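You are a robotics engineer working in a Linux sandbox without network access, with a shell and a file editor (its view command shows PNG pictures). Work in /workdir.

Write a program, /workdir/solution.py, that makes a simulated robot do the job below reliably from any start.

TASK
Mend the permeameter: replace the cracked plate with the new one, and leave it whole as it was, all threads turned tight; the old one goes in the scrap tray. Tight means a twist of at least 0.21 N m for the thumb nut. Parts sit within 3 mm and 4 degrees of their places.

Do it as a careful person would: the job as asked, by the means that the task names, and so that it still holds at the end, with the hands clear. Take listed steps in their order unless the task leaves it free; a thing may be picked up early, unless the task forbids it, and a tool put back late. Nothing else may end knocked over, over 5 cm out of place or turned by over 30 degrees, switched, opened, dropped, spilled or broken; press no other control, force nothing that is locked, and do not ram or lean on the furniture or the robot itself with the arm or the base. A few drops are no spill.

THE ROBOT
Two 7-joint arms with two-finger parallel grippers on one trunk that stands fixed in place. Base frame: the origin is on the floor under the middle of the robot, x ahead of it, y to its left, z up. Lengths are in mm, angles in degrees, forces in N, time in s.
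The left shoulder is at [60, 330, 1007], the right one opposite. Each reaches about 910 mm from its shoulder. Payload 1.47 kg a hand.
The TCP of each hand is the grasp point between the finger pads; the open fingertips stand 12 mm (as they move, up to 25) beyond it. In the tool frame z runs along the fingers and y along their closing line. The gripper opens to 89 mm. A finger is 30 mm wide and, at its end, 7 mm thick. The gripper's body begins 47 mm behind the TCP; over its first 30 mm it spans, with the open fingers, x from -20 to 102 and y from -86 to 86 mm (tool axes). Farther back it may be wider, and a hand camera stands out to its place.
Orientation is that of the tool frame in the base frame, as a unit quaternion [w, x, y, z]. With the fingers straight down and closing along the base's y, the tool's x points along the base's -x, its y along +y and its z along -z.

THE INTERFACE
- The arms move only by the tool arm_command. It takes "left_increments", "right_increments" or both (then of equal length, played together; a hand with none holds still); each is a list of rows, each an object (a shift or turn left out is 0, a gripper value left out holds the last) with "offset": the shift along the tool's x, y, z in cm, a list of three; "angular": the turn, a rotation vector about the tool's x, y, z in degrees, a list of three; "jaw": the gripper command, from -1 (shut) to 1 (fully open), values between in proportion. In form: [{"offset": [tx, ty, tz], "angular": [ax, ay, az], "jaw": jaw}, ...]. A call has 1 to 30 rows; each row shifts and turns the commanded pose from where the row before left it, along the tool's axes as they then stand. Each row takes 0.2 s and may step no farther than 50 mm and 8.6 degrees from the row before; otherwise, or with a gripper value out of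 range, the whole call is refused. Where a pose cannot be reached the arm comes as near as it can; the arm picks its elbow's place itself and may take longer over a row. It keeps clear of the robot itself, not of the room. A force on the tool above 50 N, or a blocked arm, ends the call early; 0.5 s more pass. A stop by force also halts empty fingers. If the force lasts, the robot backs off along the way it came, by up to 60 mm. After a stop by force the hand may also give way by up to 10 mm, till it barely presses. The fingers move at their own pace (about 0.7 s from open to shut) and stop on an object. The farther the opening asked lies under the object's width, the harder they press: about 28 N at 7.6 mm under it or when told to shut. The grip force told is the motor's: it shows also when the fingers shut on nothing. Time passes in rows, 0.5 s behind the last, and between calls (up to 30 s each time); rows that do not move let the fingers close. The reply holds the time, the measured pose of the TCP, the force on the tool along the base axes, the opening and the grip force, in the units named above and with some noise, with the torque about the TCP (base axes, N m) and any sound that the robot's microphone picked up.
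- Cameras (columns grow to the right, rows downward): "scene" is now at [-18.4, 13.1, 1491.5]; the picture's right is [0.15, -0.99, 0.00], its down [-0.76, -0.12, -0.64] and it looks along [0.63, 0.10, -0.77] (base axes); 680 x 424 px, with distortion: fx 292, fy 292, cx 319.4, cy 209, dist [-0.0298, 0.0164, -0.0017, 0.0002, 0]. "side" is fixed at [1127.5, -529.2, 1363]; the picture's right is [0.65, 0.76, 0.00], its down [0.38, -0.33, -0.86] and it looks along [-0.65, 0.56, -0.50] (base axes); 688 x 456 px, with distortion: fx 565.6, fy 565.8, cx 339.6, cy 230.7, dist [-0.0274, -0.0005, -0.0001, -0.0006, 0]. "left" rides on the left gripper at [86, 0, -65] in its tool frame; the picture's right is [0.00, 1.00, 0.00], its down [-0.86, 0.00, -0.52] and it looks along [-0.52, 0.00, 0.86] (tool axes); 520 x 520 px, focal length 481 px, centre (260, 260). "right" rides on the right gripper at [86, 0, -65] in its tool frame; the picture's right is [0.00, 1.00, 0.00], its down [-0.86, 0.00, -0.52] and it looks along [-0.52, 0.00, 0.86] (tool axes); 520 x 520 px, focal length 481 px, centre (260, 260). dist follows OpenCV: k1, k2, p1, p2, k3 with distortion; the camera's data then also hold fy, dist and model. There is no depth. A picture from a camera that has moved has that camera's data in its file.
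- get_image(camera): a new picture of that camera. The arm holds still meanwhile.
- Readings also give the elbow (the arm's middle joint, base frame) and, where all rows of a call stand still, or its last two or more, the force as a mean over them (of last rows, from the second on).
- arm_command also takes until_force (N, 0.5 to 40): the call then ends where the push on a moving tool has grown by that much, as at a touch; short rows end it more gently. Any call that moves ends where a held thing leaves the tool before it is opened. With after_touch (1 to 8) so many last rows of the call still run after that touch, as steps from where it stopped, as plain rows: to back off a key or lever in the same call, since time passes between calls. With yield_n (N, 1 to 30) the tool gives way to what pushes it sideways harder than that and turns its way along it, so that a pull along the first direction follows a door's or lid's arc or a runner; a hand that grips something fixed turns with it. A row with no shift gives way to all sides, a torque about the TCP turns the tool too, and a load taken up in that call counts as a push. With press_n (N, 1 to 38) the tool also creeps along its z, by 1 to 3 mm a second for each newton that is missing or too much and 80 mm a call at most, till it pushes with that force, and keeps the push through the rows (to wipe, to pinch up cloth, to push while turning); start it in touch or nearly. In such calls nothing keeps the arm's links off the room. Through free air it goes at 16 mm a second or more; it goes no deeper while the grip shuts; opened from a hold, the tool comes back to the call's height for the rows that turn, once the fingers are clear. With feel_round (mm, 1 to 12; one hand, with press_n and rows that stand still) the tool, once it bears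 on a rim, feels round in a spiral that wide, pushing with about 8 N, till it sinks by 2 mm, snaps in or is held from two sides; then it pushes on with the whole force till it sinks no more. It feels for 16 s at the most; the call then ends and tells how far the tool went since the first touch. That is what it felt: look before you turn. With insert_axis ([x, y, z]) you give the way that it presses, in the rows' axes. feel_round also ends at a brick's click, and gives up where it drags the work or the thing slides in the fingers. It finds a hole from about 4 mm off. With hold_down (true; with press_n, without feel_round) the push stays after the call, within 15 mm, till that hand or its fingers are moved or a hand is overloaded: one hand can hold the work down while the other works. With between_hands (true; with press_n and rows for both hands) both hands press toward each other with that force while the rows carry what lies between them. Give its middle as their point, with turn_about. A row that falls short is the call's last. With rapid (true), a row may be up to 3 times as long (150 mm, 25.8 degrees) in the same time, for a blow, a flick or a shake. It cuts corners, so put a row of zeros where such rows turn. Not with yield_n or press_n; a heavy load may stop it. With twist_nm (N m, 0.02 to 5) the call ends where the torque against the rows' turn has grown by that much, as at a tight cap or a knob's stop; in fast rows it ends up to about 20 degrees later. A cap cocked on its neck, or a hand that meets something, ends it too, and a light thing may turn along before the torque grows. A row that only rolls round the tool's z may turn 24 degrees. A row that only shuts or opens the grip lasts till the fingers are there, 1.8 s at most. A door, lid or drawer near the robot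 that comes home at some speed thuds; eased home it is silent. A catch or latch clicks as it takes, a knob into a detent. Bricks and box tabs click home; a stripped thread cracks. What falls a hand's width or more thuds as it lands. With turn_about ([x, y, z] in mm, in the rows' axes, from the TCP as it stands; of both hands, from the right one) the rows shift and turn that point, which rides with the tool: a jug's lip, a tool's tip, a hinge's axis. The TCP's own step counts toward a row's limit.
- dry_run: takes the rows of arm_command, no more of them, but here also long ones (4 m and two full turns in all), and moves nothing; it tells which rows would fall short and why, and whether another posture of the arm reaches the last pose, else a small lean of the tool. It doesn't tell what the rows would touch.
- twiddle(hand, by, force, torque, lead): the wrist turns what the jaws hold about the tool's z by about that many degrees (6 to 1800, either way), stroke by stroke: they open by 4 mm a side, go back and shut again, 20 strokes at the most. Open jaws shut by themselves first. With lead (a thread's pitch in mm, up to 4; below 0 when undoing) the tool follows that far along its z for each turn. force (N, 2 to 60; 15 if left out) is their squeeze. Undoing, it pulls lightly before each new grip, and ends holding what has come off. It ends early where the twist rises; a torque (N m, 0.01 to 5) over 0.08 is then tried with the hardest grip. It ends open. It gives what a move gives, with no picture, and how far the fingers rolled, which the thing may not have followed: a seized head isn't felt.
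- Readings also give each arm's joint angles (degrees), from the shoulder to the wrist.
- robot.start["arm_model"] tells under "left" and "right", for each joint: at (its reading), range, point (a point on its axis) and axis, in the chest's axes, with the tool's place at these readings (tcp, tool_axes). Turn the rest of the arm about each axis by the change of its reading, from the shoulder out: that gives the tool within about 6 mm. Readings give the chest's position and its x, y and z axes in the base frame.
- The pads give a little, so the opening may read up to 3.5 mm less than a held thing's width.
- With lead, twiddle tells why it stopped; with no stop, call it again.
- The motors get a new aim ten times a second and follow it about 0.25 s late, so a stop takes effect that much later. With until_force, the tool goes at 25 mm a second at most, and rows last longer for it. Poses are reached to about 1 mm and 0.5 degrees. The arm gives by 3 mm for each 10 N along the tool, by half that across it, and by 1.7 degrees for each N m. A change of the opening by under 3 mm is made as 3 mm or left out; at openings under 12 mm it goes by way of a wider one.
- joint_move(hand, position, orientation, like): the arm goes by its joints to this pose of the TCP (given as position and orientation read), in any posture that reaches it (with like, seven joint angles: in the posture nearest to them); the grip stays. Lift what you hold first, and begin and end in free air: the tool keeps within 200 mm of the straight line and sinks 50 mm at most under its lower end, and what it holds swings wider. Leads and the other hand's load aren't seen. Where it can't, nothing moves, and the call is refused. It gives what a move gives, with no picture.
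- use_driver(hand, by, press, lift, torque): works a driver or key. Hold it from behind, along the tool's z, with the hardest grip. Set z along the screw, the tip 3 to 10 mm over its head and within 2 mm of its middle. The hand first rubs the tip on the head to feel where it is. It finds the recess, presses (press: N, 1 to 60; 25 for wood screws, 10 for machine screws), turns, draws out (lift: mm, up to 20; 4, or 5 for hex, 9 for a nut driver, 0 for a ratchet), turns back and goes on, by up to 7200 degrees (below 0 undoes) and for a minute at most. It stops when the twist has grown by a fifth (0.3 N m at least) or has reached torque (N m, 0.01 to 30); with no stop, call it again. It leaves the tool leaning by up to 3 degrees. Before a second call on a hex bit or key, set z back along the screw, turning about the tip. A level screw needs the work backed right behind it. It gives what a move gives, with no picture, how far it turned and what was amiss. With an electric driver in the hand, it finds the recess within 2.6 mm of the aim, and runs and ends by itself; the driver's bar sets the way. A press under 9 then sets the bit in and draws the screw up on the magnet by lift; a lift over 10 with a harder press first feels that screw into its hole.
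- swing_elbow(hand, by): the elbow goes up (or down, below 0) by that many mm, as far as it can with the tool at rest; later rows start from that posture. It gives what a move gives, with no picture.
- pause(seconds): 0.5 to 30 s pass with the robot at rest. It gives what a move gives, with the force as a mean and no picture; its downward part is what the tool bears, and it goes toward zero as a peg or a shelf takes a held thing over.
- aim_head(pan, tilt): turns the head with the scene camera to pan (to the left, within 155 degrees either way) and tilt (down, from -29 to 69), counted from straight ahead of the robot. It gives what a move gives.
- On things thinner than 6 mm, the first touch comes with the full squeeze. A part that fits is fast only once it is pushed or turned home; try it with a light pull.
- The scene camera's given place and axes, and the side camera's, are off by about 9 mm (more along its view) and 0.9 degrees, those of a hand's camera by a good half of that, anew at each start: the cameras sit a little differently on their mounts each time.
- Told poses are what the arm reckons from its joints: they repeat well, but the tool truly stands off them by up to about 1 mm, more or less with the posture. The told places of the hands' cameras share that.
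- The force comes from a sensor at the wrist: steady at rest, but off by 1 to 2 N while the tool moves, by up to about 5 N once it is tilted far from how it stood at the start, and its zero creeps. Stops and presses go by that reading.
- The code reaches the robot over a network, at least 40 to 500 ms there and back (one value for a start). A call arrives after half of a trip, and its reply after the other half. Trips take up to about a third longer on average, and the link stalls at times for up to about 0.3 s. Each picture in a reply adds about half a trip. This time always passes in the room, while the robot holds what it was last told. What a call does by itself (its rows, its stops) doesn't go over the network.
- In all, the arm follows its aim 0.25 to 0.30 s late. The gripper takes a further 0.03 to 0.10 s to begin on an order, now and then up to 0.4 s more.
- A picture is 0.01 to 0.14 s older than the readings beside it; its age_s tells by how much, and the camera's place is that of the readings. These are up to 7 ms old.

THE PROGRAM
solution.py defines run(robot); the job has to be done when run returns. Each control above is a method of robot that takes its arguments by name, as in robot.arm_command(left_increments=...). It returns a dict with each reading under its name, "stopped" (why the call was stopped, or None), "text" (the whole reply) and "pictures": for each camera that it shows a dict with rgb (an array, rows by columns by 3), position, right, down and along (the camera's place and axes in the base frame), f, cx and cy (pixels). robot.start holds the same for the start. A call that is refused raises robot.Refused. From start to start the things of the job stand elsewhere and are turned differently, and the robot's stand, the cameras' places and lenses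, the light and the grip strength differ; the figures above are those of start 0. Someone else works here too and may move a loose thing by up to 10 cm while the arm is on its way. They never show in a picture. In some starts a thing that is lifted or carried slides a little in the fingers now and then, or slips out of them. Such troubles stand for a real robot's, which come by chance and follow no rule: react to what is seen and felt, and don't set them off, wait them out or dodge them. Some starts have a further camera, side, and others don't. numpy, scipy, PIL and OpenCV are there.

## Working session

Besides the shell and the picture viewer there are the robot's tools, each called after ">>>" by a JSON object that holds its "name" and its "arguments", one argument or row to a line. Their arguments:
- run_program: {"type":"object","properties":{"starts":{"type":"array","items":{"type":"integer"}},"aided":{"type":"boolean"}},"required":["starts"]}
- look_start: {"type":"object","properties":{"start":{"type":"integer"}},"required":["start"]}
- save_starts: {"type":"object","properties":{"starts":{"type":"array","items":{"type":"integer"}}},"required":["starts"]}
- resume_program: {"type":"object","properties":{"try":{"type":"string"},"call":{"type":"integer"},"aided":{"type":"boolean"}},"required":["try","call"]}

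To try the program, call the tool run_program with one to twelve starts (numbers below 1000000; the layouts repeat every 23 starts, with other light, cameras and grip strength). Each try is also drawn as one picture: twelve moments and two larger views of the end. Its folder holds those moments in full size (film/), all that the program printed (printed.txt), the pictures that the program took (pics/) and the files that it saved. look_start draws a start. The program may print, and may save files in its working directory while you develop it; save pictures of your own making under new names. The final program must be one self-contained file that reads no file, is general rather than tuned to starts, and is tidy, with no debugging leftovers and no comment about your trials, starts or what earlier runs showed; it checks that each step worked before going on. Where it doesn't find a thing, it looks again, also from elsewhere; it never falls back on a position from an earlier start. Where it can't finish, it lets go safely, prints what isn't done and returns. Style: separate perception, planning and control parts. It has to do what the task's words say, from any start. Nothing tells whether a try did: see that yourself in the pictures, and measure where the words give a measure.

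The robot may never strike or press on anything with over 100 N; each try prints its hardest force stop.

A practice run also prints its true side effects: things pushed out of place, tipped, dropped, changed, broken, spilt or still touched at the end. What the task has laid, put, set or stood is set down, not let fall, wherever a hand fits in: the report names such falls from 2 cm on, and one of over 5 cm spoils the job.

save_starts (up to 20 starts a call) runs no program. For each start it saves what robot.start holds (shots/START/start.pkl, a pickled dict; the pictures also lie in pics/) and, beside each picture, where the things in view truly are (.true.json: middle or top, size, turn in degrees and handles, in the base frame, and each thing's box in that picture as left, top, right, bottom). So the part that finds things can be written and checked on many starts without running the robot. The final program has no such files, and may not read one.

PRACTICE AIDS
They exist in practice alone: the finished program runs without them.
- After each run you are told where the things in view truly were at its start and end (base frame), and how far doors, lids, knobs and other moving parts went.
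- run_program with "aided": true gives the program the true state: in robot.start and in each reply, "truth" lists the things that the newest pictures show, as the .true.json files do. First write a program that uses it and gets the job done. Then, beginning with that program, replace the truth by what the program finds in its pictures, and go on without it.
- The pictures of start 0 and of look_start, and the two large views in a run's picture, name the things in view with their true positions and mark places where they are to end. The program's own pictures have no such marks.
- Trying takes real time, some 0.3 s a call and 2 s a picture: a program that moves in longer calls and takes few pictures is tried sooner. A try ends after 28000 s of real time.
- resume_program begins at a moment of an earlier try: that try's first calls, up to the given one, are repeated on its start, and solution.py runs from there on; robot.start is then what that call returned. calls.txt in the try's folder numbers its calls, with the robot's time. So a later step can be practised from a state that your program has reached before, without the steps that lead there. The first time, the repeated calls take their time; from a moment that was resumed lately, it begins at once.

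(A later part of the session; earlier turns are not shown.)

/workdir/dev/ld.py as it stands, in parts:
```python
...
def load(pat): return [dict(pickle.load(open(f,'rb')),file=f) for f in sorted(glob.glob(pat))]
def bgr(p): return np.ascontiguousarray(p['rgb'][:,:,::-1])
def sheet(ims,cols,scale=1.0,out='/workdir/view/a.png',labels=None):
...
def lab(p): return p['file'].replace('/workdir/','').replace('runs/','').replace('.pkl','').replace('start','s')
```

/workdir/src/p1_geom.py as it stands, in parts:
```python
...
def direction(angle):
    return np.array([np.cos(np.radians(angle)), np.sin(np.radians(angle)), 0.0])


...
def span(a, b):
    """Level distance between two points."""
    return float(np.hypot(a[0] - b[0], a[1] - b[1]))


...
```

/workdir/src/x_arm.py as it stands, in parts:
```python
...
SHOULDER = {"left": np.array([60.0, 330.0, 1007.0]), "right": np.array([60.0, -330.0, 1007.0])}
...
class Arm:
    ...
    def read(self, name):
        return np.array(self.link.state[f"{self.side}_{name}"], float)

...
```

```bash
cd /workdir; cat src/x_arm.py dev/c1.py dev/lib.py dev/ld.py; cat /tmp/t4.py
```

```text
# ---------------------------------------------------------------- reach
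SHOULDER = {"left": np.array([60.0, 330.0, 1007.0]), "right": np.array([60.0, -330.0, 1007.0])}
ARM_LENGTH, WRIST_BACK, WRIST_ASIDE = 648.9, 247.0, 76.0
CAMERA_AT, CAMERA_ALONG = np.array([86.0, 0.0, -65.0]), np.array([-0.518, 0.0, 0.855])


def azimuth(side, point):
    return bearing(np.asarray(point)[:2] - SHOULDER[side][:2])


def slack(side, tool):
    """How far the arm is from its full stretch at this pose."""
    axis = tool[:3, 2]
    arm = tool[:3, 3] - WRIST_BACK * axis - SHOULDER[side]
    along = arm @ axis
    return ARM_LENGTH - np.hypot(along, np.linalg.norm(arm - along * axis) - WRIST_ASIDE)


def view_pose(side, target, distance, roll, pitch=0.0):
    yaw = azimuth(side, target) + roll
    tool = tool_pose((0, 0, 0), yaw, lean_toward(yaw, pitch))
    tool = shifted(tool, target - tool[:3, :3] @ (CAMERA_AT + distance * CAMERA_ALONG))
    while slack(side, tool) < 6:
        tool = turned_about(tool, target, lean_toward(azimuth(side, target), 1.0))
    return tool


class Link:
    def __init__(self, robot):
        self.robot = robot
        self.state = robot.start

    def call(self, name, **arguments):
        self.state = getattr(self.robot, name)(**arguments)
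        return self.state


class Arm:
    def __init__(self, link, side):
        self.link, self.side = link, side
        self.aim = self.pose

    def read(self, name):
        return np.array(self.link.state[f"{self.side}_{name}"], float)

    @property
    def pose(self):
        w, x, y, z = self.read("orientation")
        return pose(self.read("position"), Rotation.from_quat([x, y, z, w]).as_matrix())

    @property
    def roll(self):
        return 180 + self.read("joint angles")[6] * (1 if self.side == "left" else -1)

    def play(self, rows, **options):
        for first in range(0, len(rows), 30):
            part = rows[first:first + 30]
            reply = self.link.call("arm_command", **{f"{self.side}_increments": part}, **options)
            if reply["stopped"] or "out of reach" in reply["text"]:
                self.aim = self.pose
                print('SHORT',reply['stopped'],[l for l in reply['text'].split('\n') if 'reach' in l])
                return False
            for row in part:
                self.aim = self.aim @ pose(10 * np.array(row.get("offset", [0, 0, 0])), rot(row.get("angular", [0, 0, 0])))
        return True

    def rows_to(self, target, step):
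        start, here = self.aim, self.aim
        (yaw0, swing0), (yaw1, swing1) = yaw_and_swing(start), yaw_and_swing(target)
        now = azimuth(self.side, start[:3, 3]) + self.roll
        yaw0 = now + wrap(yaw0 - now)
        then = azimuth(self.side, target[:3, 3])
        yaw1 = then + (yaw1 - then) % 360
        shift = target[:3, 3] - start[:3, 3]
        count = max(1, int(np.ceil(max(np.linalg.norm(shift) / step, np.hypot(yaw1 - yaw0, np.linalg.norm(swing1 - swing0)) / 8))))
        rows = []
        for t in np.arange(1, count + 1) / count:
            there = tool_pose(start[:3, 3] + t * shift, yaw0 + t * (yaw1 - yaw0), swing0 + t * (swing1 - swing0))
            change = inverse(here) @ there
            rows.append({"offset": (change[:3, 3] / 10).tolist(), "angular": rotvec(change[:3, :3]).tolist()})
            here = there
        return rows

    def move(self, target, step=40.0, **options):
        return self.play(self.rows_to(target, step), **options)

    def settle(self):
        self.play([{}])
import pickle,time
np.set_printoptions(suppress=True,linewidth=200,precision=1)
def run(robot):
    t0=time.time()
    link=Link(robot);A={s:Arm(link,s) for s in('left','right')}
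    T={t['name']:t for t in robot.start['truth']}
    n=[0]
    def snap(cam,tag):
        rep=robot.get_image(camera=cam);pic=dict(rep['pictures'][cam]);pic['truth']=rep['truth'];pic['tag']=tag;pic['cam']=cam
        if cam in A:
            a=A[cam];pic['tool']=a.pose;pic['w']=float(a.read('grip_width'))
            e=inverse(a.aim)@a.pose
            print(tag,cam,'err',e[:3,3],rotvec(e[:3,:3]),'slack %.0f'%slack(cam,a.aim),'J',a.read('joint angles'),'el',a.read('elbow'),link.state['clock'],round(time.time()-t0))
        T.update({t['name']:t for t in rep['truth']})
        pickle.dump(pic,open('%03d_%s.pkl'%(n[0],tag),'wb'));n[0]+=1
    def rest(s):
        a=A[s];p=np.array([330,430 if s=='left' else -430,1120.])
        a.move(at_height(a.aim,max(a.aim[2,3],1060)) if slack(s,at_height(a.aim,1060))>0 else shifted(at_height(a.aim,1060),-150*direction(azimuth(s,a.aim[:3,3]))))
        a.move(tool_pose(p,azimuth(s,p)+np.clip(a.roll,60,300)))
    rest('left');rest('right')
    snap('scene','scene')
    link.call('aim_head',pan=0,tilt=48);snap('scene','scene')
    r=T['brass soil ring'];c=np.array(r['centre'][:2]+[833.]);u=direction(r['yaw'])
    main=min(A,key=lambda s:max(span(c+k*50*u,SHOULDER[s]) for k in(1,-1)))
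    a=A[main]
    views=[(50,220,0),(115,190,12),(180,230,-8),(245,190,12),(310,220,-8)]
    if a.roll>180: views=views[::-1]
    for roll,d,pitch in views:
        a.move(view_pose(main,c,d,roll,pitch));a.settle();snap(main,'calib')
    yaw=min((r['yaw'],r['yaw']+180),key=lambda y:abs((y-azimuth(main,c))%360-180))
    a.move(tool_pose([c[0],c[1],915],yaw));a.settle();snap(main,'hover')
    a.move(shifted(a.aim,40*UP-30*direction(azimuth(main,c))))
    cur=main
    for name,key in(('new plate','centre'),('scrap','top')):
        p=np.array(T[name][key],float)
        s=min(A,key=lambda s:span(p,SHOULDER[s]))
        if s!=cur: rest(cur);cur=s
        a=A[s]
        a.move(view_pose(s,p,300,180,0));a.settle();snap(s,name.split()[-1])
        a.move(view_pose(s,p,260,140,0));a.settle();snap(s,name.split()[-1])
    rest(cur)
import sys,os;sys.path[:0]=['/workdir/dev']
from ld import *
for f in sorted(glob.glob('/workdir/src/p[1-9]_*.py')): exec(compile(open(f).read(),f,'exec'))
np.set_printoptions(suppress=True,linewidth=200,precision=2)
def T(p,name): return [t for t in p['truth'] if t['name']==name]
def draw(pic,scale=2):
    im=cv2.resize(np.ascontiguousarray(np.uint8(np.clip(pic.rgb*1.3,0,255))[:,:,::-1]),None,fx=scale,fy=scale,interpolation=cv2.INTER_CUBIC)
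    if hasattr(pic,'dbg'):
        for p,n,o,w in zip(*pic.dbg[:4]):
            c=(0,255,0) if w>0 and abs(o)<1.5 else (0,0,255)
            q=(p+0.5)*scale-0.5
            cv2.circle(im,tuple(int(v*16) for v in q),int(16*0.6*scale),c,-1,cv2.LINE_AA,4)
    return im
def groups(pics):
    G={}
    for p in pics:
        px,n,o,w,pts,world=p.dbg
        mm=np.linalg.norm(world-p.camera[:3,3],axis=1)/p.focal[0]
        for t,oo,ww in zip(p.tags,o*mm,w*(abs(o)<2.5)): G.setdefault(t,[]).append((oo,ww))
    return G
def regress(acc,pic,shape,place,pre=''):
    pts,tan=visible_edges(pic,shape,place)
    if not len(pts): return
    px=pic.project(apply(place,pts));n=(pic.project(apply(place,pts+0.1*tan))-px)[:,::-1]*[1,-1];n/=np.linalg.norm(n,axis=1,keepdims=True)
    o,w=edge_offsets(pic,px,n,2.0)
    out=np.cross(tan,UP)
    for i,t in enumerate(pic.tags):
        if t.endswith('s'):
            d=pts[i,:2]-shape.prisms[int(t[:-1])].outline.mean(0);out[i]=np.r_[d/np.linalg.norm(d),0]
    a=np.sum((pic.project(apply(place,pts+out))-px)*n,1);b=np.sum((pic.project(apply(place,pts+UP))-px)*n,1)
    for i,t in enumerate(pic.tags):
        k=pre+t
        if len(shape.prisms[int(t[:-1])].outline)==4 and not t.endswith('s'): k+='x' if abs(out[i,0])>.5 else 'y'
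        acc.setdefault(k,[]).append((a[i],b[i],o[i],w[i]))
def report(acc):
    for k,v in sorted(acc.items()):
        v=np.array(v);x=np.zeros(2)
        for it in range(8):
            w=v[:,3]/(1+((v[:,2]-v[:,:2]@x)/0.8)**2);A=v[:,:2]
            x=np.linalg.solve(A.T@(w[:,None]*A)+1e-1*np.eye(2),A.T@(w*v[:,2]))
        r=v[:,2]-v[:,:2]@x
        print('%-10s n %5d  grow %.2f  up %.2f   med|r| %.2f px  w %.2f'%(k,len(v),*x,np.median(abs(r)),v[:,3].mean()))
def seen(shape,others):
    return Shape(list(shape.prisms),shape.colour,shape.face,shape.level,shape.period)
def P(d,mount=np.eye(4)):
    if d.get('cam')=='scene': return Picture(d)
    return Picture(d,d['tool'][:3,3] if 'tool' in d else d['tcp'],d['w'],mount)
def mute(ps,z): return [Prism(p.outline,p.low+z,p.high+z,'') for p in ps]
import pickle,glob,cv2,numpy as np
def load(pat): return [dict(pickle.load(open(f,'rb')),file=f) for f in sorted(glob.glob(pat))]
def bgr(p): return np.ascontiguousarray(p['rgb'][:,:,::-1])
def sheet(ims,cols,scale=1.0,out='/workdir/view/a.png',labels=None):
    ims=[cv2.resize(i,None,fx=scale,fy=scale,interpolation=cv2.INTER_AREA if scale<1 else cv2.INTER_CUBIC) if scale!=1 else i for i in ims]
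    h=max(i.shape[0] for i in ims);w=max(i.shape[1] for i in ims)
    M=np.zeros(((len(ims)+cols-1)//cols*h,cols*w,3),np.uint8)
    for k,i in enumerate(ims):
        if i.ndim==2: i=cv2.cvtColor(i,cv2.COLOR_GRAY2BGR)
        r,c=divmod(k,cols);M[r*h:r*h+i.shape[0],c*w:c*w+i.shape[1]]=i
        if labels: cv2.putText(M,labels[k],(c*w+3,r*h+12),0,0.4,(0,255,255),1)
    cv2.imwrite(out,M)
def lab(p): return p['file'].replace('/workdir/','').replace('runs/','').replace('.pkl','').replace('start','s')
exec(open('/workdir/dev/lib.py').read())
import time,pickle
nuts=[Prism(circle(16,x),93,109.2,'') for x in(-50,50)]
C=Shape([Prism(p.outline,p.low,p.high,p.edges.replace("c","")) for p in BASE.prisms]+[p.moved(0,0,71) for p in HEAD.prisms[:3]]+nuts+mute(RING.prisms,31)+mute(OLD_PLATE.prisms,22),'blue',HEAD.face,93,180)
ims=[];M={}
for s in (0,1,3,4,5,6,7,10,14,16,18,20):
    t0=time.time()
    d=load(f'../runs/013_start{s}/001*')[0];p=P(d);h=T(d,'brass soil ring')[0]
    mid=np.array([650,0,740.]);out=[]
    for sh,tr in((C,h['centre']),(NEW_PLATE,(T(d,'new plate') or T(load(f'../runs/013_start{s}/008*')[0],'new plate'))[0]['centre']),(TRAY,T(d,'scrap')[0]['top'])):
        b=blobs(p,sh,740,mid,450,4);out.append(' '.join('%.2f(%.0f)'%(sc,span(pl[:3,3],tr)) for sc,pl in b))
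        if sh is C: c0=min(b,key=lambda e:span(e[1][:3,3],tr))[1]

    D=load(f'../runs/013_start{s}/*calib.pkl');pics=[P(d) for d in D]
    pl=[find(q,C,c0,60,12) for q in pics]
    if any(x is None for x in pl): print('   MISS',[x is None for x in pl]);continue
    f=calibrate(pics,pl,C);M[s]=(f.mount,f.place)
    print('    ',f.place[:3,3]-(h['centre'][:2]+[740]),'mount',f.mount[:3,3],rotvec(f.mount[:3,:3]),'%.2f'%f.support,'%.1fs'%(time.time()-t0))
    grid=level_grid([700,0],560,4,740);r=np.linalg.norm(grid-f.place[:3,3],axis=2);start=(r>85)&(r<110)
    V=[]
    for q in pics+[p]:
        q.screens.append((f.place,C.prisms));V.append(plain_votes(q,grid,start))
    def show(v): return np.uint8(np.clip(128+60*v,0,255)).T[::-1,::-1]
    top=np.uint8(p.sample(p.rgb,p.project(grid)))[...,::-1].transpose(1,0,2)[::-1,::-1]
    ims+=[np.ascontiguousarray(x[30:250]) for x in(top,show(V[-1]),show(np.sum(V[:-1],0)))]
sheet(ims,6,1.1);pickle.dump(M,open('/tmp/M2.pkl','wb'))
```

View /workdir/start0/pics/000_scene.png

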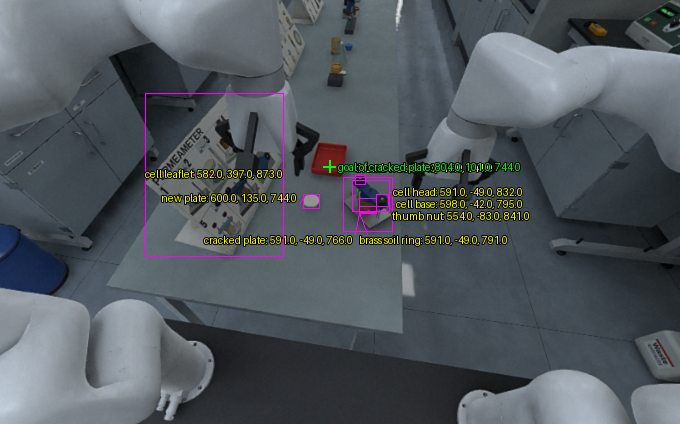

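```bash
cd /workdir/dev; cat > /tmp/v1.py <<'E'
exec(open('/workdir/dev/lib.py').read())
D=load('../runs/013_start4/*.pkl')
sheet([bgr(d) for d in D[1:]],4,0.75,labels=[lab(d) for d in D[1:]])
for t in D[1]['truth']: print(t)
E
python /tmp/v1.py; ls ../runs/013_start4; ls ../shots | head -50
```

```text
{'name': 'cell base', 'centre': [670.0, 10.0, 795.0], 'size': [155.0, 90.0, 109.0], 'yaw': -129.0, 'tilt': 0, 'foot_top_z': [740.0, 849.0]}
{'name': 'new plate', 'centre': [818.0, 59.0, 744.0], 'size': [54.0, 54.0, 9.0], 'yaw': -9.0, 'tilt': 0, 'foot_top_z': [740.0, 749.0]}
{'name': 'brass soil ring', 'centre': [676.0, 17.0, 791.0], 'size': [54.0, 54.0, 40.0], 'yaw': -129.0, 'tilt': 0, 'foot_top_z': [771.0, 811.0]}
{'name': 'cell head', 'centre': [676.0, 17.0, 832.0], 'size': [132.0, 58.0, 42.0], 'yaw': -129.0, 'tilt': 0, 'foot_top_z': [811.0, 853.0]}
{'name': 'thumb nut', 'centre': [707.0, 56.0, 841.0], 'size': [32.0, 32.0, 16.0], 'yaw': -129.0, 'tilt': 0, 'foot_top_z': [833.0, 849.0]}
{'name': 'thumb nut', 'centre': [645.0, -22.0, 841.0], 'size': [32.0, 32.0, 16.0], 'yaw': -129.0, 'tilt': 0, 'foot_top_z': [833.0, 849.0]}
{'name': 'cracked plate', 'centre': [676.0, 17.0, 766.0], 'size': [54.0, 54.0, 9.0], 'yaw': -129.0, 'tilt': 0, 'foot_top_z': [762.0, 771.0]}
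{'name': 'scrap', 'top': [656.0, -240.0, 744.0], 'size': [144.0, 109.0], 'yaw': 10.0}
000_scene.pkl
001_scene.pkl
002_calib.pkl
003_calib.pkl
004_calib.pkl
005_calib.pkl
006_calib.pkl
007_hover.pkl
008_plate.pkl
009_plate.pkl
010_scrap.pkl
011_scrap.pkl
calls.txt
film
film.png
pics
printed.txt
solution.py
0
1
10
11
12
13
14
15
16
17
18
19
2
20
21
22
23
24
25
26
27
28
29
3
30
31
32
33
34
35
36
37
38
39
4
5
6
7
8
9
```

View /workdir/view/a.png

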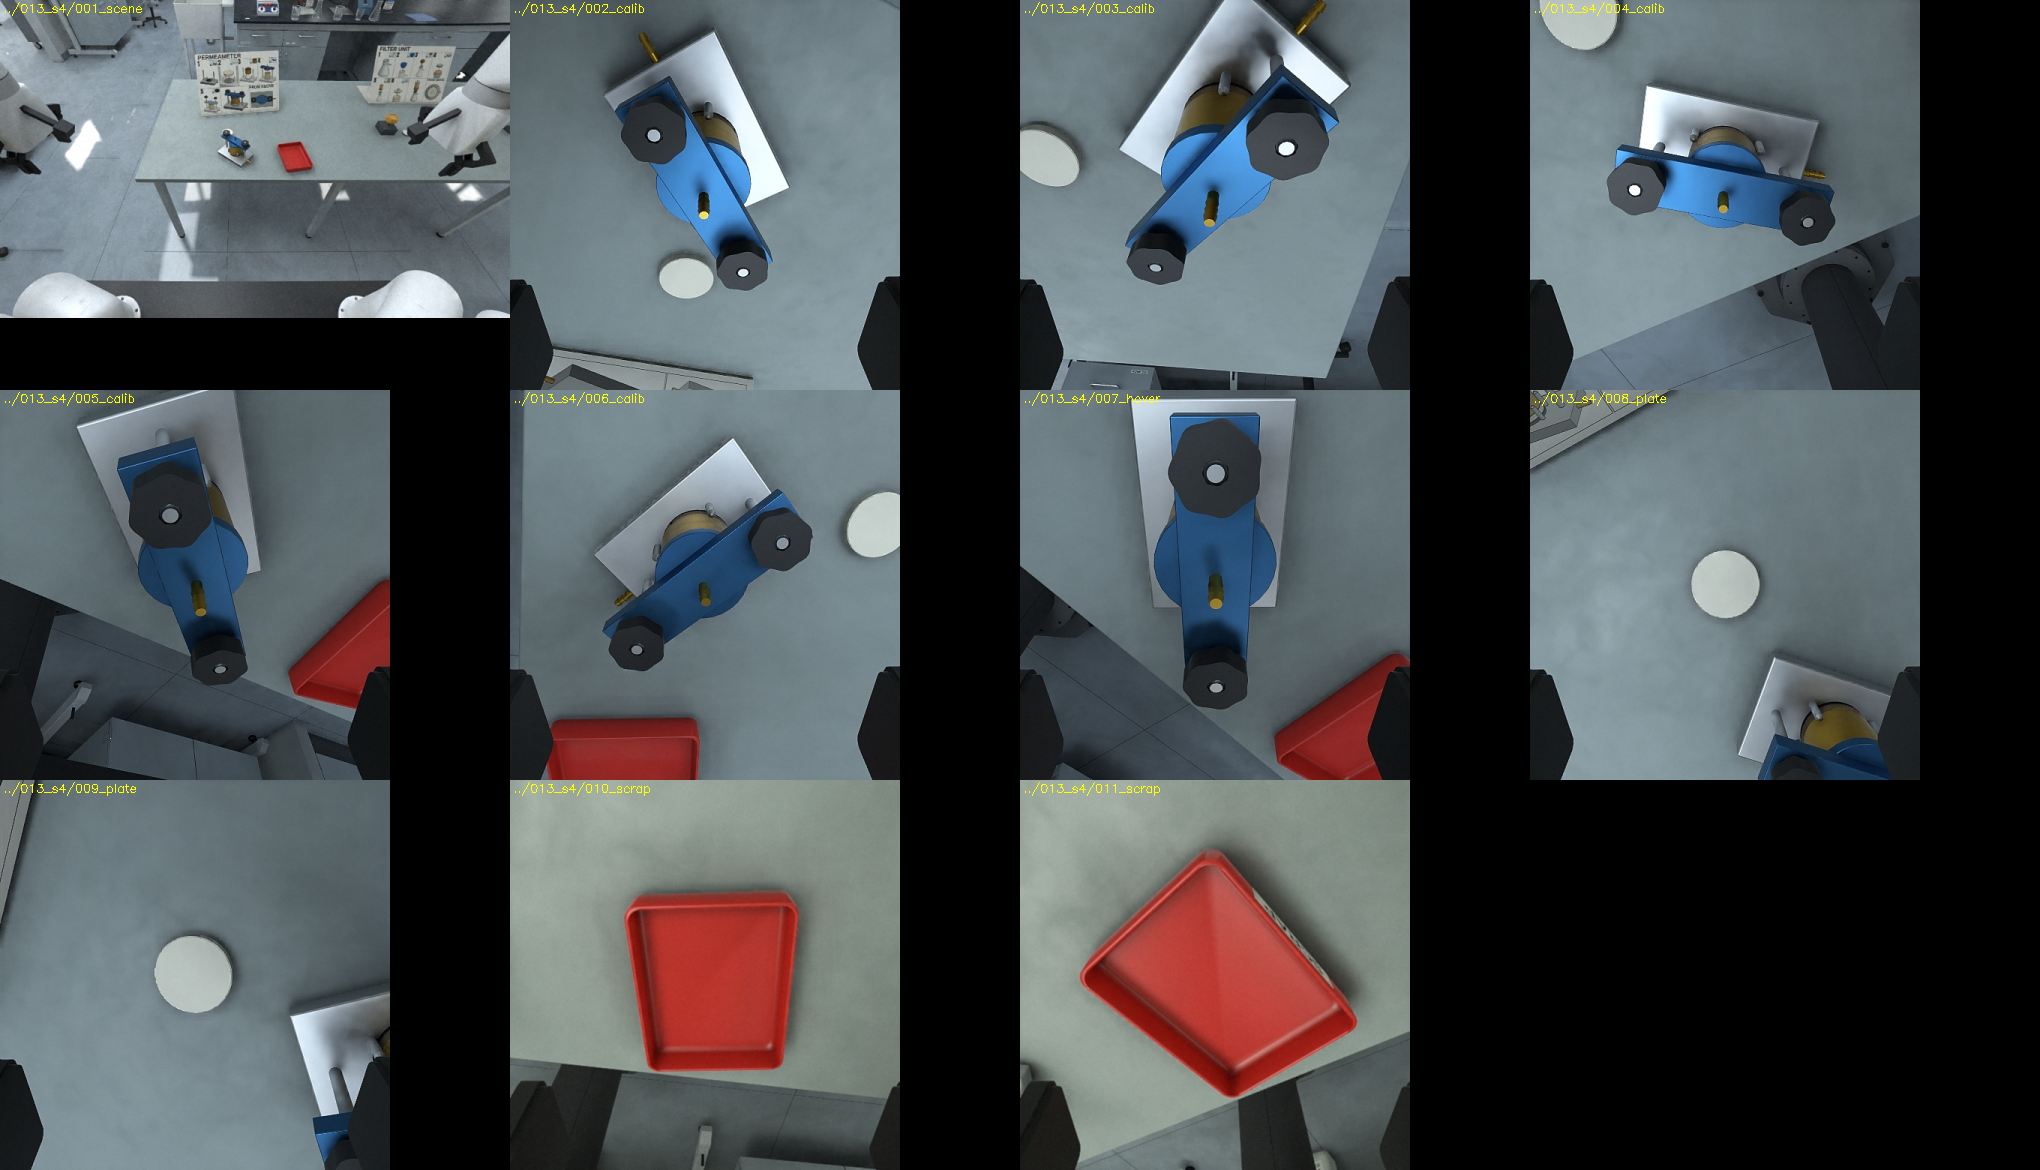

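```bash
cd /workdir/dev; cat > /tmp/lay.py <<'E'
exec(open('/workdir/dev/lib.py').read())
import json
L={}
for s in range(23):
    t={}
    for f in glob.glob(f'/workdir/shots/{s}/pics/*.true.json')+glob.glob(f'/workdir/shots/{s+23}/pics/*.true.json')[:0]:
        j=json.load(open(f)); j=j if isinstance(j,list) else j.get('things',j)
        for e in j: t[e['name']]=e
    g=lambda n,k='centre':(t[n].get(k) or t[n].get('top'))[:2] if n in t else None
    r=t.get('brass soil ring') or t.get('cell head')
    c=np.array(r['centre'][:2]);u=direction(r['yaw'])[:2]
    far={sd:max(span(c+k*50*u,SHOULDER[sd]) for k in(1,-1)) for sd in SHOULDER}
    d=lambda p:'L%3.0f R%3.0f'%(span(p,SHOULDER['left']),span(p,SHOULDER['right'])) if p else '-'
    print(s,'cell',c,r['yaw'],'far L%.0f R%.0f'%(far['left'],far['right']),'| plate',g('new plate'),d(g('new plate')),'| tray',g('scrap'),d(g('scrap')),'| leaf',g('cell leaflet'),t.get('cell leaflet',{}).get('yaw'),[n for n in t if n not in('cell base','new plate','brass soil ring','cell head','thumb nut','cracked plate','scrap','cell leaflet')])
E
python /tmp/lay.py; cat base.py | head -120
```

```text
0 cell [591. -49.] 43.0 far L664 R649 | plate [600.0, 135.0] L574 R713 | tray [804.0, 101.0] L778 R860 | leaf [582.0, 397.0] -7.0 []
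1 cell [678.  -1.] -47.0 far L749 R715 | plate [589.0, -243.0] L780 R536 | tray [760.0, -270.0] L922 R703 | leaf None None []
2 cell [636.  90.] -91.0 far L644 R744 | plate [547.0, -64.0] L626 R555 | tray [760.0, -170.0] L860 R718 | leaf None None []
3 cell [625. 219.] -137.0 far L606 R838 | plate [754.0, -89.0] L811 R735 | tray [582.0, -129.0] L695 R559 | leaf None None ['scrap tray']
4 cell [676.  17.] -129.0 far L703 R754 | plate [818.0, 59.0] L805 R852 | tray [656.0, -240.0] L825 R603 | leaf None None ['scrap tray']
5 cell [720. 185.] -132.0 far L702 R886 | plate [663.0, -119.0] L752 R639 | tray [810.0, -170.0] L901 R767 | leaf None None []
6 cell [735. 257.] -160.0 far L724 R941 | plate [552.0, 149.0] L524 R687 | tray [706.0, -50.0] L749 R704 | leaf None None []
7 cell [688. 149.] -133.0 far L678 R839 | plate [794.0, -112.0] L857 R766 | tray [585.0, -223.0] L763 R536 | leaf None None ['scrap tray']
8 cell [630. 101.] -80.0 far L642 R739 | plate [764.0, 86.0] L745 R818 | tray [760.0, -170.0] L860 R718 | leaf None None ['scrap tray']
9 cell [606. 156.] -124.0 far L589 R780 | plate [763.0, 97.0] L741 R823 | tray [670.0, -63.0] L726 R666 | leaf None None ['scrap tray']
10 cell [646.  20.] -75.0 far L698 R698 | plate [770.0, -27.0] L795 R772 | tray [760.0, -270.0] L922 R703 | leaf None None []
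11 cell [668.  74.] -26.0 far L710 R757 | plate [572.0, -55.0] L641 R581 | tray [725.0, -136.0] L812 R693 | leaf None None []
12 cell [650. 212.] -125.0 far L623 R850 | plate [759.0, 1.0] L773 R773 | tray [760.0, -170.0] L860 R718 | leaf None None []
13 cell [664. 161.] -101.0 far L633 R817 | plate [605.0, -35.0] L656 R620 | tray [760.0, -170.0] L860 R718 | leaf None None []
14 cell [627. 206.] -125.0 far L601 R829 | plate [806.0, 264.0] L749 R954 | tray [661.0, -59.0] L716 R659 | leaf None None ['scrap tray']
15 cell [671. 209.] -111.0 far L633 R859 | plate [727.0, -4.0] L746 R742 | tray [760.0, -170.0] L860 R718 | leaf None None []
16 cell [657. 128.] -70.0 far L663 R769 | plate [778.0, -33.0] L805 R777 | tray [760.0, -170.0] L860 R718 | leaf None None ['scrap tray']
17 cell [665. 178.] -100.0 far L629 R829 | plate [552.0, 24.0] L579 R606 | tray [760.0, -120.0] L832 R731 | leaf None None []
18 cell [739. 140.] -103.0 far L709 R863 | plate [534.0, -154.0] L677 R506 | tray [698.0, -149.0] L798 R663 | leaf None None []
19 cell [703. 154.] -75.0 far L693 R825 | plate [690.0, -45.0] L733 R691 | tray [760.0, -170.0] L860 R718 | leaf None None []
20 cell [703. 132.] -130.0 far L694 R840 | plate [601.0, -20.0] L644 R624 | tray [820.0, -78.0] L863 R801 | leaf None None []
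21 cell [681. 180.] -42.0 far L683 R813 | plate [558.0, -102.0] L659 R548 | tray [760.0, -170.0] L860 R718 | leaf None None []
22 cell [708. 164.] -68.0 far L700 R829 | plate [549.0, 59.0] L559 R625 | tray [634.0, -137.0] L740 R606 | leaf None None ['scrap tray']
import numpy as np, cv2, pickle, time
from scipy.spatial.transform import Rotation as Rot
np.set_printoptions(suppress=True,linewidth=200)
def quat2R(q):
    return Rot.from_quat([q[1],q[2],q[3],q[0]]).as_matrix()
def R2quat(R):
    q=Rot.from_matrix(R).as_quat(); return [float(q[3]),float(q[0]),float(q[1]),float(q[2])]
DOWN=np.diag([-1.,1.,-1.])
def down(yaw,pitch=0):
    return Rot.from_euler('z',yaw,degrees=True).as_matrix()@DOWN@Rot.from_euler('y',pitch,degrees=True).as_matrix()
def yawof(R): return np.degrees(np.arctan2(-R[0,1],R[1,1]))%360
def short(rep,h='left'):
    return ' | '.join(l.replace(h+'_','') for l in rep['text'].split('\n') if not l.startswith(('right' if h=='left' else 'left','chest','head')))
def tr(rep,*names):
    return [(t['name'],t.get('centre'),t.get('yaw'),t.get('tilt')) for t in rep['truth'] if t['name'] in names]
def tip(w): return 12.7+np.sqrt(55**2-(35.465-(89-w)/2)**2)-42.04
class Arm:
    def __init__(s,robot,hand):
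        s.r=robot;s.h=hand;s.last=robot.start
        if hand+'_position' not in s.last: s.last=robot.pause(seconds=0.5)
        s.sync()
    def sync(s): s.cp=s.p;s.cR=s.R
    def take(s,rep,verbose=False):
        s.last=rep
        if verbose: print(short(rep,s.h))
        return rep
    @property
    def p(s): return np.array(s.last[s.h+'_position'],float)
    @property
    def R(s): return quat2R(s.last[s.h+'_orientation'])
    @property
    def F(s): return np.array(s.last[s.h+'_wrist_force'],float)
    @property
    def w(s): return s.last[s.h+'_grip_width']
    def rows(s,p,R,step=40,turn=8,jaw=None):
        p0=s.cp;R0=s.cR
        p=np.array(p,float)
        rv=Rot.from_matrix(R0.T@R).as_rotvec()
        n=max(1,int(np.ceil(max(np.linalg.norm(p-p0)/step,np.degrees(np.linalg.norm(rv))/turn))))
        out=[];Rk=R0
        for k in range(n):
            row={'offset':[float(v) for v in Rk.T@(p-p0)/n/10],'angular':[float(v) for v in np.degrees(rv)/n]}
            if jaw is not None: row['jaw']=jaw
            out.append(row);Rk=Rk@Rot.from_rotvec(rv/n).as_matrix()
        return out
    def cmd(s,rows,verbose=False,**k):
        rep=s.take(s.r.arm_command(**{s.h+'_increments':rows},**k),verbose)
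        for r in rows:
            s.cp=s.cp+s.cR@np.array(r.get('offset',[0,0,0]))*10
            s.cR=s.cR@Rot.from_rotvec(r.get('angular',[0,0,0]),degrees=True).as_matrix()
        if rep['stopped'] or 'out of reach' in rep['text'] or 'yield_n' in k or 'press_n' in k: s.sync()
        return rep
    def go(s,p,R=None,step=40,turn=8,jaw=None,verbose=False,**k):
        R=s.cR if R is None else R
        rows=s.rows(p,R,step,turn,jaw)
        while rows:
            rep=s.cmd(rows[:30],verbose,**k);rows=rows[30:]
            if rep['stopped']: break
        print('go',s.h,np.round(p,1),'->',s.p,'err',np.round(s.p-p,1),'rot',round(np.degrees(Rot.from_matrix(R.T@s.R).magnitude()),2),'F',s.F,'w',s.w,'t',rep['clock'],rep['stopped'] or '')
        return rep
    def jaw(s,w,verbose=False):
        rep=s.cmd([{'jaw':float(np.clip(w/89*2-1,-1,1))}],verbose)
        print('jaw',w,'->',s.w,'gf',rep[s.h+'_gripper_force'],'F',s.F,'p',s.p,rep['stopped'] or '')
        return rep
    def pic(s,name=None,cam=None):
        cam=cam or s.h
        rep=s.r.get_image(camera=cam)
        pic=dict(rep['pictures'][cam]);pic['tcp']=s.p;pic['R']=s.R;pic['truth']=rep.get('truth');pic['w']=s.w
        if name: pickle.dump(pic,open(name+'.pkl','wb'))
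        return pic
    def look(s,target,dist,yaw,elev,name=None):
        R=down(yaw,-(58.8-elev))
        along=R@np.array([-0.518,0,0.855])
        cam=np.array(target)-dist*along
        s.go(cam-R@np.array([86,0,-65]),R)
        return s.pic(name)
    def roll(s,deg,dz=0,rate=24,verbose=True,**k):
        n=int(np.ceil(abs(deg)/rate))
        t=time.time()
        rep=s.cmd([{'offset':[0,0,dz/n/10],'angular':[0,0,deg/n]}]*n,verbose,**k)
        print('   real',round(time.time()-t,1))
        return rep
    def rel(s):
        j=s.last[s.h+'_joint angles'][6]
        return 180+j if s.h=='left' else 180-j
    def phi(s,p):
        return np.degrees(np.arctan2(p[1]-(330 if s.h=='left' else -330),p[0]-60))
    def turn_to(s,yaw,p=None):
        """vertical tool; yaw reached without crossing the wrist's limit"""
        p=s.cp if p is None else np.array(p,float)
        cur=yawof(s.cR)
        cur_u=cur+360*round((s.phi(s.cp)+s.rel()-cur)/360)
        tgt=s.phi(p)+(yaw-s.phi(p))%360
        d=tgt-cur_u
        if abs(d)>0.5: s.roll(-d,verbose=False)
        return s.go(p,down(yaw))
    def fine(s,p,R=None,tol=0.35):
        R=s.cR if R is None else R
        p=np.array(p,float)
        s.go(p,R)
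        for k in range(3):
            s.cmd([{}]);s.sync()
            if np.linalg.norm(s.p-p)<tol*1.5 and Rot.from_matrix(R.T@s.R).magnitude()<0.006: break
            s.go(p,R)
        s.cp=p;s.cR=R
ALL=('thumb nut','cell base','cell head','brass soil ring','cracked plate','new plate')
def weigh(L):
    L.take(L.r.pause(seconds=0.5),True)
```

```bash
cd /workdir/dev; cat e7.py e8.py; ls ../runs; cat ../runs/012_start2/printed.txt | cut -c1-260 | head -60
```

```text
def run(robot):
    L=Arm(robot,'left')
    for k in range(4):
        t=time.time()
        rep=L.take(robot.twiddle(hand='left',by=1080,force=15,lead=1.25,torque=0.3))
        print(short(rep),time.time()-t)
        print({k:v for k,v in rep.items() if k not in('text','truth') and not k.startswith(('left','right','chest'))})
        print(tr(rep,'thumb nut','cell base'))
        L.pic('n%d'%k)
        if rep['stopped']: break
    L.sync()
    L.go(L.p+[0,0,50])
    for tgt in ([600,100,920],[700,150,900],[560,200,900]):
        L.go(tgt,down(200))
        for k in range(4): print('  pic',L.pic()['position'])
        for k in range(3): L.cmd([{}]);print('  row',L.p,L.last['clock'],L.pic()['position'])
        for k in range(2): L.take(robot.pause(seconds=0.5));print('  pause',L.p,L.last['clock'],L.pic()['position'])
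def run(robot):
    L=Arm(robot,'left');Rr=Arm(robot,'right')
    Rr.go([380,-300,1100],down(0))
    L.last=Rr.last
    n=np.array([637,140,0.]);Z=np.array([0,0,1.])
    L.go([560,140,1000],down(30))
    L.turn_to(100,n+920*Z);L.jaw(46)
    L.go(n+861.5*Z,step=10,until_force=5);weigh(L)
    L.jaw(10);weigh(L)
    for k in range(8):
        L.cmd([{'angular':[0,0,-3]},{},{}],True)
    print(tr(L.last,'thumb nut','cell base'))
    L.roll(-150,-0.5)
    print(tr(L.last,'thumb nut','cell base'))
    L.roll(240,0.7,rate=8,twist_nm=0.1)
    print(tr(L.last,'thumb nut','cell base'))
    weigh(L)
    for k in range(8):
        L.cmd([{'angular':[0,0,3]},{},{}],True)
        print(tr(L.last,'thumb nut','cell base'))
        if abs(L.last['left_moment'][2])>0.36: break
    L.jaw(46);L.sync();L.go(n+861.5*Z,down(150))
    rep=L.take(robot.twiddle(hand='left',by=-200,force=20,lead=-1.25),True);print(tr(L.last,'thumb nut','cell base'))
    rep=L.take(robot.twiddle(hand='left',by=500,force=15,lead=1.25,torque=0.3),True);print(tr(L.last,'thumb nut','cell base'))
    L.sync();L.go(n+861.5*Z,down(yawof(L.R)));L.jaw(10);weigh(L)
    for k in range(6):
        L.cmd([{'angular':[0,0,-2]},{},{}],True)
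    L.jaw(50)
    L.go(n+920*Z);L.turn_to(89,[636,90,920]);L.go([636,90,822.5+tip(32)],step=10,until_force=5);weigh(L);L.jaw(10)
    for k in range(5):
        L.go(L.cp+[0,0,2]);weigh(L)
    print(tr(L.last,*ALL))
    L.go(L.cp-[0,0,10],step=2)
    L.jaw(50)
003_start2
004_start2
005_start2
006_start2
007_start2
008_start2
009_start2
010_start2
011_start2
012_start2
013_start0
013_start1
013_start10
013_start14
013_start16
013_start18
013_start20
013_start3
013_start4
013_start5
013_start6
013_start7
go right [ 380 -300 1100] -> [ 379.6 -301.  1099.9] err [-0.4 -1.  -0.1] rot 0.26 F [-0.3  0.  -0.4] w 88.8 t 1.9 
go left [ 560  140 1000] -> [559.8 139.3 999.9] err [-0.2 -0.7 -0.1] rot 0.33 F [ 0.   0.  -0.1] w 88.8 t 4.2 
   real 0.9
go left [637. 140. 920.] -> [636.4 139.9 920.3] err [-0.6 -0.1  0.3] rot 0.27 F [-0.5  0.2  1. ] w 88.8 t 7.1 
jaw 46 -> 45.9 gf 0.0 F [-0.2  0.4  0. ] p [637.5 139.1 919.6] 
go left [637.  140.  861.5] -> [636.9 139.6 861.2] err [-0.1 -0.4 -0.3] rot 0.25 F [-0.3  0.   0.1] w 45.9 t 12.3 
clock: 13.5 | position: [637.0, 139.7, 861.7] | orientation: [0.002, 0.765, -0.643, 0.0] | wrist_force: [-0.4, -0.1, 0.1] | mean force: [-0.35, 0.03, 0.14] | moment: [0.01, -0.05, 0.0] | grip_width: 45.9 | gripper_force: 0.1 | joint angles: [52.4, 41.5, -45.6,
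jaw 10 -> 31.2 gf 27.6 F [-2.6  0.2  0.5] p [636.4 139.6 861.6] 
clock: 16.1 | position: [636.4, 139.6, 861.6] | orientation: [0.002, 0.765, -0.643, 0.0] | wrist_force: [-2.8, 0.0, 0.5] | mean force: [-2.82, 0.03, 0.4] | moment: [-0.02, 0.0, 0.01] | grip_width: 31.2 | gripper_force: 27.9 | joint angles: [52.4, 41.5, -45.6, 
clock: 17.5 | position: [636.4, 140.1, 861.6] | orientation: [0.003, 0.78, -0.626, -0.002] | wrist_force: [-4.9, 0.9, 0.8] | mean force: [-4.71, 0.77, 0.67] | moment: [-0.01, -0.01, -0.16] | grip_width: 31.2 | gripper_force: 28.5 | joint angles: [52.4, 41.7, -
clock: 18.8 | position: [636.4, 139.7, 861.7] | orientation: [0.002, 0.797, -0.604, -0.002] | wrist_force: [-4.2, 0.6, 0.5] | mean force: [-4.11, 0.64, 0.46] | moment: [-0.03, -0.01, -0.11] | grip_width: 30.9 | gripper_force: 27.5 | joint angles: [52.8, 41.8, 
clock: 20.1 | position: [636.3, 139.6, 861.6] | orientation: [0.001, 0.814, -0.581, 0.0] | wrist_force: [-3.7, 0.2, 0.6] | mean force: [-3.87, 0.25, 0.61] | moment: [-0.02, 0.08, -0.03] | grip_width: 30.0 | gripper_force: 27.8 | joint angles: [53.2, 41.9, -46.
clock: 21.5 | position: [636.4, 139.2, 861.7] | orientation: [0.001, 0.826, -0.564, -0.001] | wrist_force: [-4.4, 0.7, 0.7] | mean force: [-4.33, 0.68, 0.62] | moment: [0.01, -0.07, -0.23] | grip_width: 29.7 | gripper_force: 28.6 | joint angles: [53.3, 42.1, -
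clock: 22.8 | position: [636.4, 139.2, 861.7] | orientation: [0.001, 0.841, -0.541, -0.001] | wrist_force: [-4.9, 0.6, 0.3] | mean force: [-4.72, 0.64, 0.24] | moment: [0.02, -0.04, -0.24] | grip_width: 29.7 | gripper_force: 28.0 | joint angles: [53.6, 42.3, -
clock: 24.2 | position: [636.3, 139.2, 861.7] | orientation: [0.0, 0.854, -0.52, 0.0] | wrist_force: [-5.1, 0.8, 0.5] | mean force: [-4.9, 0.81, 0.4] | moment: [0.03, -0.07, -0.27] | grip_width: 29.7 | gripper_force: 27.6 | joint angles: [54.8, 43.1, -49.2, 88
clock: 25.5 | position: [636.2, 139.2, 861.7] | orientation: [0.0, 0.868, -0.496, 0.0] | wrist_force: [-4.9, 0.4, 0.6] | mean force: [-4.82, 0.47, 0.57] | moment: [0.01, -0.02, -0.24] | grip_width: 29.7 | gripper_force: 27.8 | joint angles: [55.0, 43.3, -49.6,
clock: 26.9 | position: [636.2, 139.2, 861.7] | orientation: [0.0, 0.881, -0.473, 0.0] | wrist_force: [-5.0, 0.6, 0.7] | mean force: [-4.93, 0.73, 0.71] | moment: [0.0, -0.05, -0.22] | grip_width: 29.7 | gripper_force: 28.2 | joint angles: [55.3, 43.5, -50.0, 
[('cell base', [636.0, 80.0, 795.0], -91.0, 0), ('thumb nut', [637.0, 140.0, 841.0], -78.0, 0), ('thumb nut', [635.0, 40.0, 841.0], -91.0, 0)]
clock: 29.0 | position: [636.5, 138.1, 862.4] | orientation: [0.002, 0.683, 0.73, -0.002] | wrist_force: [-1.1, -3.0, -0.1] | moment: [-0.19, -0.01, -0.04] | grip_width: 29.7 | gripper_force: 27.6 | joint angles: [65.1, 57.8, -71.2, 86.5, 56.0, 76.2, 82.1] | e
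   real 4.2
[('cell base', [636.0, 80.0, 795.0], -91.0, 0), ('thumb nut', [637.0, 140.0, 841.0], 72.0, 0), ('thumb nut', [635.0, 40.0, 841.0], -91.0, 0)]
clock: 34.0 | position: [636.2, 139.5, 861.7] | orientation: [-0.003, 0.906, -0.423, -0.001] | wrist_force: [-1.6, -0.7, -0.2] | moment: [-0.01, -0.05, -0.14] | grip_width: 29.7 | gripper_force: 28.0 | joint angles: [55.8, 43.8, -50.7, 88.5, 35.8, 65.1, -52.5]
   real 9.7
[('cell base', [636.0, 80.0, 795.0], -91.0, 0), ('thumb nut', [637.0, 140.0, 841.0], -72.0, 0), ('thumb nut', [635.0, 40.0, 841.0], -91.0, 0)]
clock: 35.2 | position: [636.2, 139.4, 861.7] | orientation: [-0.003, 0.907, -0.422, -0.001] | wrist_force: [-0.9, -0.3, -0.1] | mean force: [-1.11, -0.47, -0.15] | moment: [0.01, -0.08, -0.12] | grip_width: 29.7 | gripper_force: 27.7 | joint angles: [55.8, 43
clock: 36.6 | position: [636.2, 139.4, 861.7] | orientation: [-0.004, 0.898, -0.441, -0.001] | wrist_force: [-0.5, -0.4, -0.1] | mean force: [-0.68, -0.53, -0.13] | moment: [0.0, -0.04, 0.16] | grip_width: 29.7 | gripper_force: 28.2 | joint angles: [55.6, 43.6
[('cell base', [636.0, 80.0, 795.0], -91.0, 0), ('thumb nut', [637.0, 140.0, 841.0], -74.0, 0), ('thumb nut', [635.0, 40.0, 841.0], -91.0, 0)]
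clock: 37.9 | position: [636.3, 139.5, 861.7] | orientation: [-0.004, 0.885, -0.465, -0.001] | wrist_force: [-0.2, -0.4, -0.3] | mean force: [-0.31, -0.38, -0.31] | moment: [0.0, -0.03, 0.19] | grip_width: 29.7 | gripper_force: 28.0 | joint angles: [55.2, 43.3
[('cell base', [636.0, 80.0, 795.0], -91.0, 0), ('thumb nut', [637.0, 140.0, 841.0], -77.0, 0), ('thumb nut', [635.0, 40.0, 841.0], -91.0, 0)]
clock: 39.3 | position: [636.3, 139.5, 861.7] | orientation: [-0.004, 0.874, -0.486, -0.001] | wrist_force: [-0.1, -0.1, -0.2] | mean force: [0.0, 0.04, -0.13] | moment: [0.03, -0.05, 0.17] | grip_width: 29.7 | gripper_force: 27.7 | joint angles: [54.8, 43.0, 
[('cell base', [636.0, 80.0, 795.0], -91.0, 0), ('thumb nut', [637.0, 140.0, 841.0], -80.0, 0), ('thumb nut', [635.0, 40.0, 841.0], -91.0, 0)]
clock: 40.6 | position: [636.3, 139.5, 861.7] | orientation: [-0.004, 0.86, -0.51, -0.001] | wrist_force: [-0.2, -0.1, -0.2] | mean force: [-0.18, -0.19, -0.28] | moment: [0.01, -0.03, 0.26] | grip_width: 29.7 | gripper_force: 27.6 | joint angles: [54.4, 42.6,
[('cell base', [636.0, 80.0, 795.0], -91.0, 0), ('thumb nut', [637.0, 140.0, 841.0], -83.0, 0), ('thumb nut', [635.0, 40.0, 841.0], -91.0, 0)]
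clock: 41.9 | position: [636.4, 139.6, 861.7] | orientation: [-0.003, 0.847, -0.531, 0.0] | wrist_force: [-0.3, -0.6, -0.4] | mean force: [-0.19, -0.62, -0.28] | moment: [0.04, -0.05, 0.26] | grip_width: 29.7 | gripper_force: 28.3 | joint angles: [54.0, 42.3, 
[('cell base', [636.0, 80.0, 795.0], -91.0, 0), ('thumb nut', [637.0, 140.0, 841.0], -86.0, 0), ('thumb nut', [635.0, 40.0, 841.0], -91.0, 0)]
clock: 43.3 | position: [636.4, 139.6, 861.7] | orientation: [-0.003, 0.833, -0.553, 0.0] | wrist_force: [0.1, -0.3, -0.2] | mean force: [0.08, -0.36, -0.01] | moment: [0.02, -0.02, 0.26] | grip_width: 29.7 | gripper_force: 28.3 | joint angles: [53.6, 42.0, -4
[('cell base', [636.0, 80.0, 795.0], -91.0, 0), ('thumb nut', [637.0, 140.0, 841.0], -89.0, 0), ('thumb nut', [635.0, 40.0, 841.0], -91.0, 0)]
clock: 44.6 | position: [636.4, 139.6, 861.7] | orientation: [-0.002, 0.822, -0.57, 0.0] | wrist_force: [-0.2, -0.5, -0.1] | mean force: [-0.16, -0.48, -0.06] | moment: [0.0, -0.02, 0.6] | grip_width: 29.7 | gripper_force: 27.5 | joint angles: [54.2, 42.4, -47
[('cell base', [636.0, 80.0, 795.0], -91.0, 0), ('thumb nut', [637.0, 140.0, 841.0], -91.0, 0), ('thumb nut', [635.0, 40.0, 841.0], -91.0, 0)]
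jaw 46 -> 45.9 gf 0.1 F [-0.3 -0.2 -0.2] p [636.4 139.6 861.7] 
go left [637.  140.  861.5] -> [636.4 139.6 861.7] err [-0.6 -0.4  0.2] rot 0.37 F [-0.2 -0.4 -0.3] w 45.9 t 47.7 
clock: 67.2 | position: [636.9, 138.5, 862.4] | orientation: [0.001, 0.094, 0.996, 0.002] | wrist_force: [-0.3, 0.1, 0.0] | mean force: [-0.32, 0.16, -0.01] | moment: [-0.02, -0.06, -0.01] | grip_width: 45.6 | gripper_force: 0.1 | joint angles: [65.8, 59.5, -7
[('cell base', [636.0, 80.0, 795.0], -91.0, 0), ('thumb nut', [637.0, 140.0, 842.0], 102.0, 0), ('thumb nut', [635.0, 40.0, 841.0], -91.0, 0)]
clock: 84.5 | position: [636.8, 139.1, 861.9] | orientation: [0.0, 0.982, 0.187, 0.003] | wrist_force: [0.1, -0.3, 0.0] | mean force: [0.17, -0.28, 0.03] | moment: [0.04, 0.01, 0.0] | grip_width: 44.7 | gripper_force: 0.0 | joint angles: [50.7, 39.9, -42.5, 89
[('cell base', [635.0, 80.0, 795.0], -92.0, 0), ('thumb nut', [637.0, 140.0, 841.0], -91.0, 0), ('thumb nut', [634.0, 40.0, 841.0], -92.0, 0)]
go left [637.  140.  861.5] -> [636.7 140.1 861.7] err [-0.3  0.1  0.2] rot 0.34 F [-0.1 -0.5 -0.1] w 44.7 t 85.4 
jaw 10 -> 29.7 gf 28.1 F [ 2.4 -1.2  0.8] p [638.  139.5 862.6] 
clock: 88.0 | position: [638.0, 139.5, 862.6] | orientation: [0.0, 0.982, 0.187, 0.0] | wrist_force: [2.4, -1.3, 0.8] | mean force: [2.38, -1.27, 0.78] | moment: [0.0, -0.01, 0.02] | grip_width: 29.7 | gripper_force: 28.2 | joint angles: [50.2, 40.2, -42.4, 88
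clock: 89.3 | position: [638.0, 139.5, 862.6] | orientation: [-0.001, 0.98, 0.201, 0.001] | wrist_force: [2.7, -0.8, 0.8] | mean force: [2.74, -0.62, 0.63] | moment: [0.11, 0.04, -0.29] | grip_width: 29.7 | gripper_force: 28.1 | joint angles: [50.5, 40.3, -42.
clock: 90.7 | position: [637.9, 139.5, 862.7] | orientation: [-0.001, 0.976, 0.218, 0.001] | wrist_force: [3.1, -0.1, 1.3] | mean force: [3.01, -0.12, 1.34] | moment: [0.05, 0.04, -0.3] | grip_width: 29.7 | gripper_force: 28.2 | joint angles: [50.7, 40.4, -43.
clock: 92.0 | position: [637.9, 139.6, 862.7] | orientation: [-0.001, 0.972, 0.233, 0.003] | wrist_force: [2.5, 0.1, 2.1] | mean force: [3.15, 0.03, 1.52] | moment: [0.05, -0.01, -0.28] | grip_width: 29.7 | gripper_force: 28.0 | joint angles: [51.0, 40.4, -43.
clock: 93.3 | position: [637.9, 139.6, 862.7] | orientation: [0.0, 0.967, 0.254, 0.002] | wrist_force: [3.1, -0.1, 1.0] | mean force: [2.4, 0.16, 1.37] | moment: [0.0, -0.23, -0.25] | grip_width: 29.7 | gripper_force: 28.3 | joint angles: [51.2, 40.5, -43.6, 8
clock: 94.7 | position: [637.8, 139.7, 862.7] | orientation: [-0.001, 0.963, 0.269, 0.003] | wrist_force: [2.8, -0.4, 1.7] | mean force: [3.38, -0.48, 1.59] | moment: [0.05, -0.04, -0.22] | grip_width: 29.7 | gripper_force: 27.6 | joint angles: [51.4, 40.6, -4
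clock: 96.0 | position: [637.8, 139.7, 862.6] | orientation: [0.0, 0.958, 0.286, 0.002] | wrist_force: [3.0, -0.6, 1.8] | mean force: [3.03, -0.56, 1.63] | moment: [0.03, -0.14, -0.23] | grip_width: 29.7 | gripper_force: 27.6 | joint angles: [51.5, 40.8, -44.2
jaw 50 -> 49.5 gf 0.1 F [-0.1  0.1 -0.1] p [636.7 140.  861.4] 
go left [637. 140. 920.] -> [636.2 139.9 920.2] err [-0.8 -0.1  0.2] rot 0.38 F [-0.3 -0.1 -0.7] w 49.5 t 98.3 
   real 1.1
go left [636.  90. 920.] -> [636.2  90.4 919.4] err [ 0.2  0.4 -0.6] rot 0.37 F [-0.1  0.1  0.2] w 50.1 t 101.4 
go left [636.   90.  847.7] -> [635.7  89.7 848.5] err [-0.3 -0.3  0.8] rot 0.37 F [-0.1  0.1  0.5] w 49.5 t 105.0 
clock: 106.2 | position: [635.7, 89.7, 848.8] | orientation: [-0.001, -0.703, 0.711, 0.0] | wrist_force: [-0.1, 0.1, 0.4] | mean force: [-0.09, 0.13, 0.48] | moment: [-0.02, -0.02, 0.0] | grip_width: 49.5 | gripper_force: 0.1 | joint angles: [39.4, 38.6, -22.2
```

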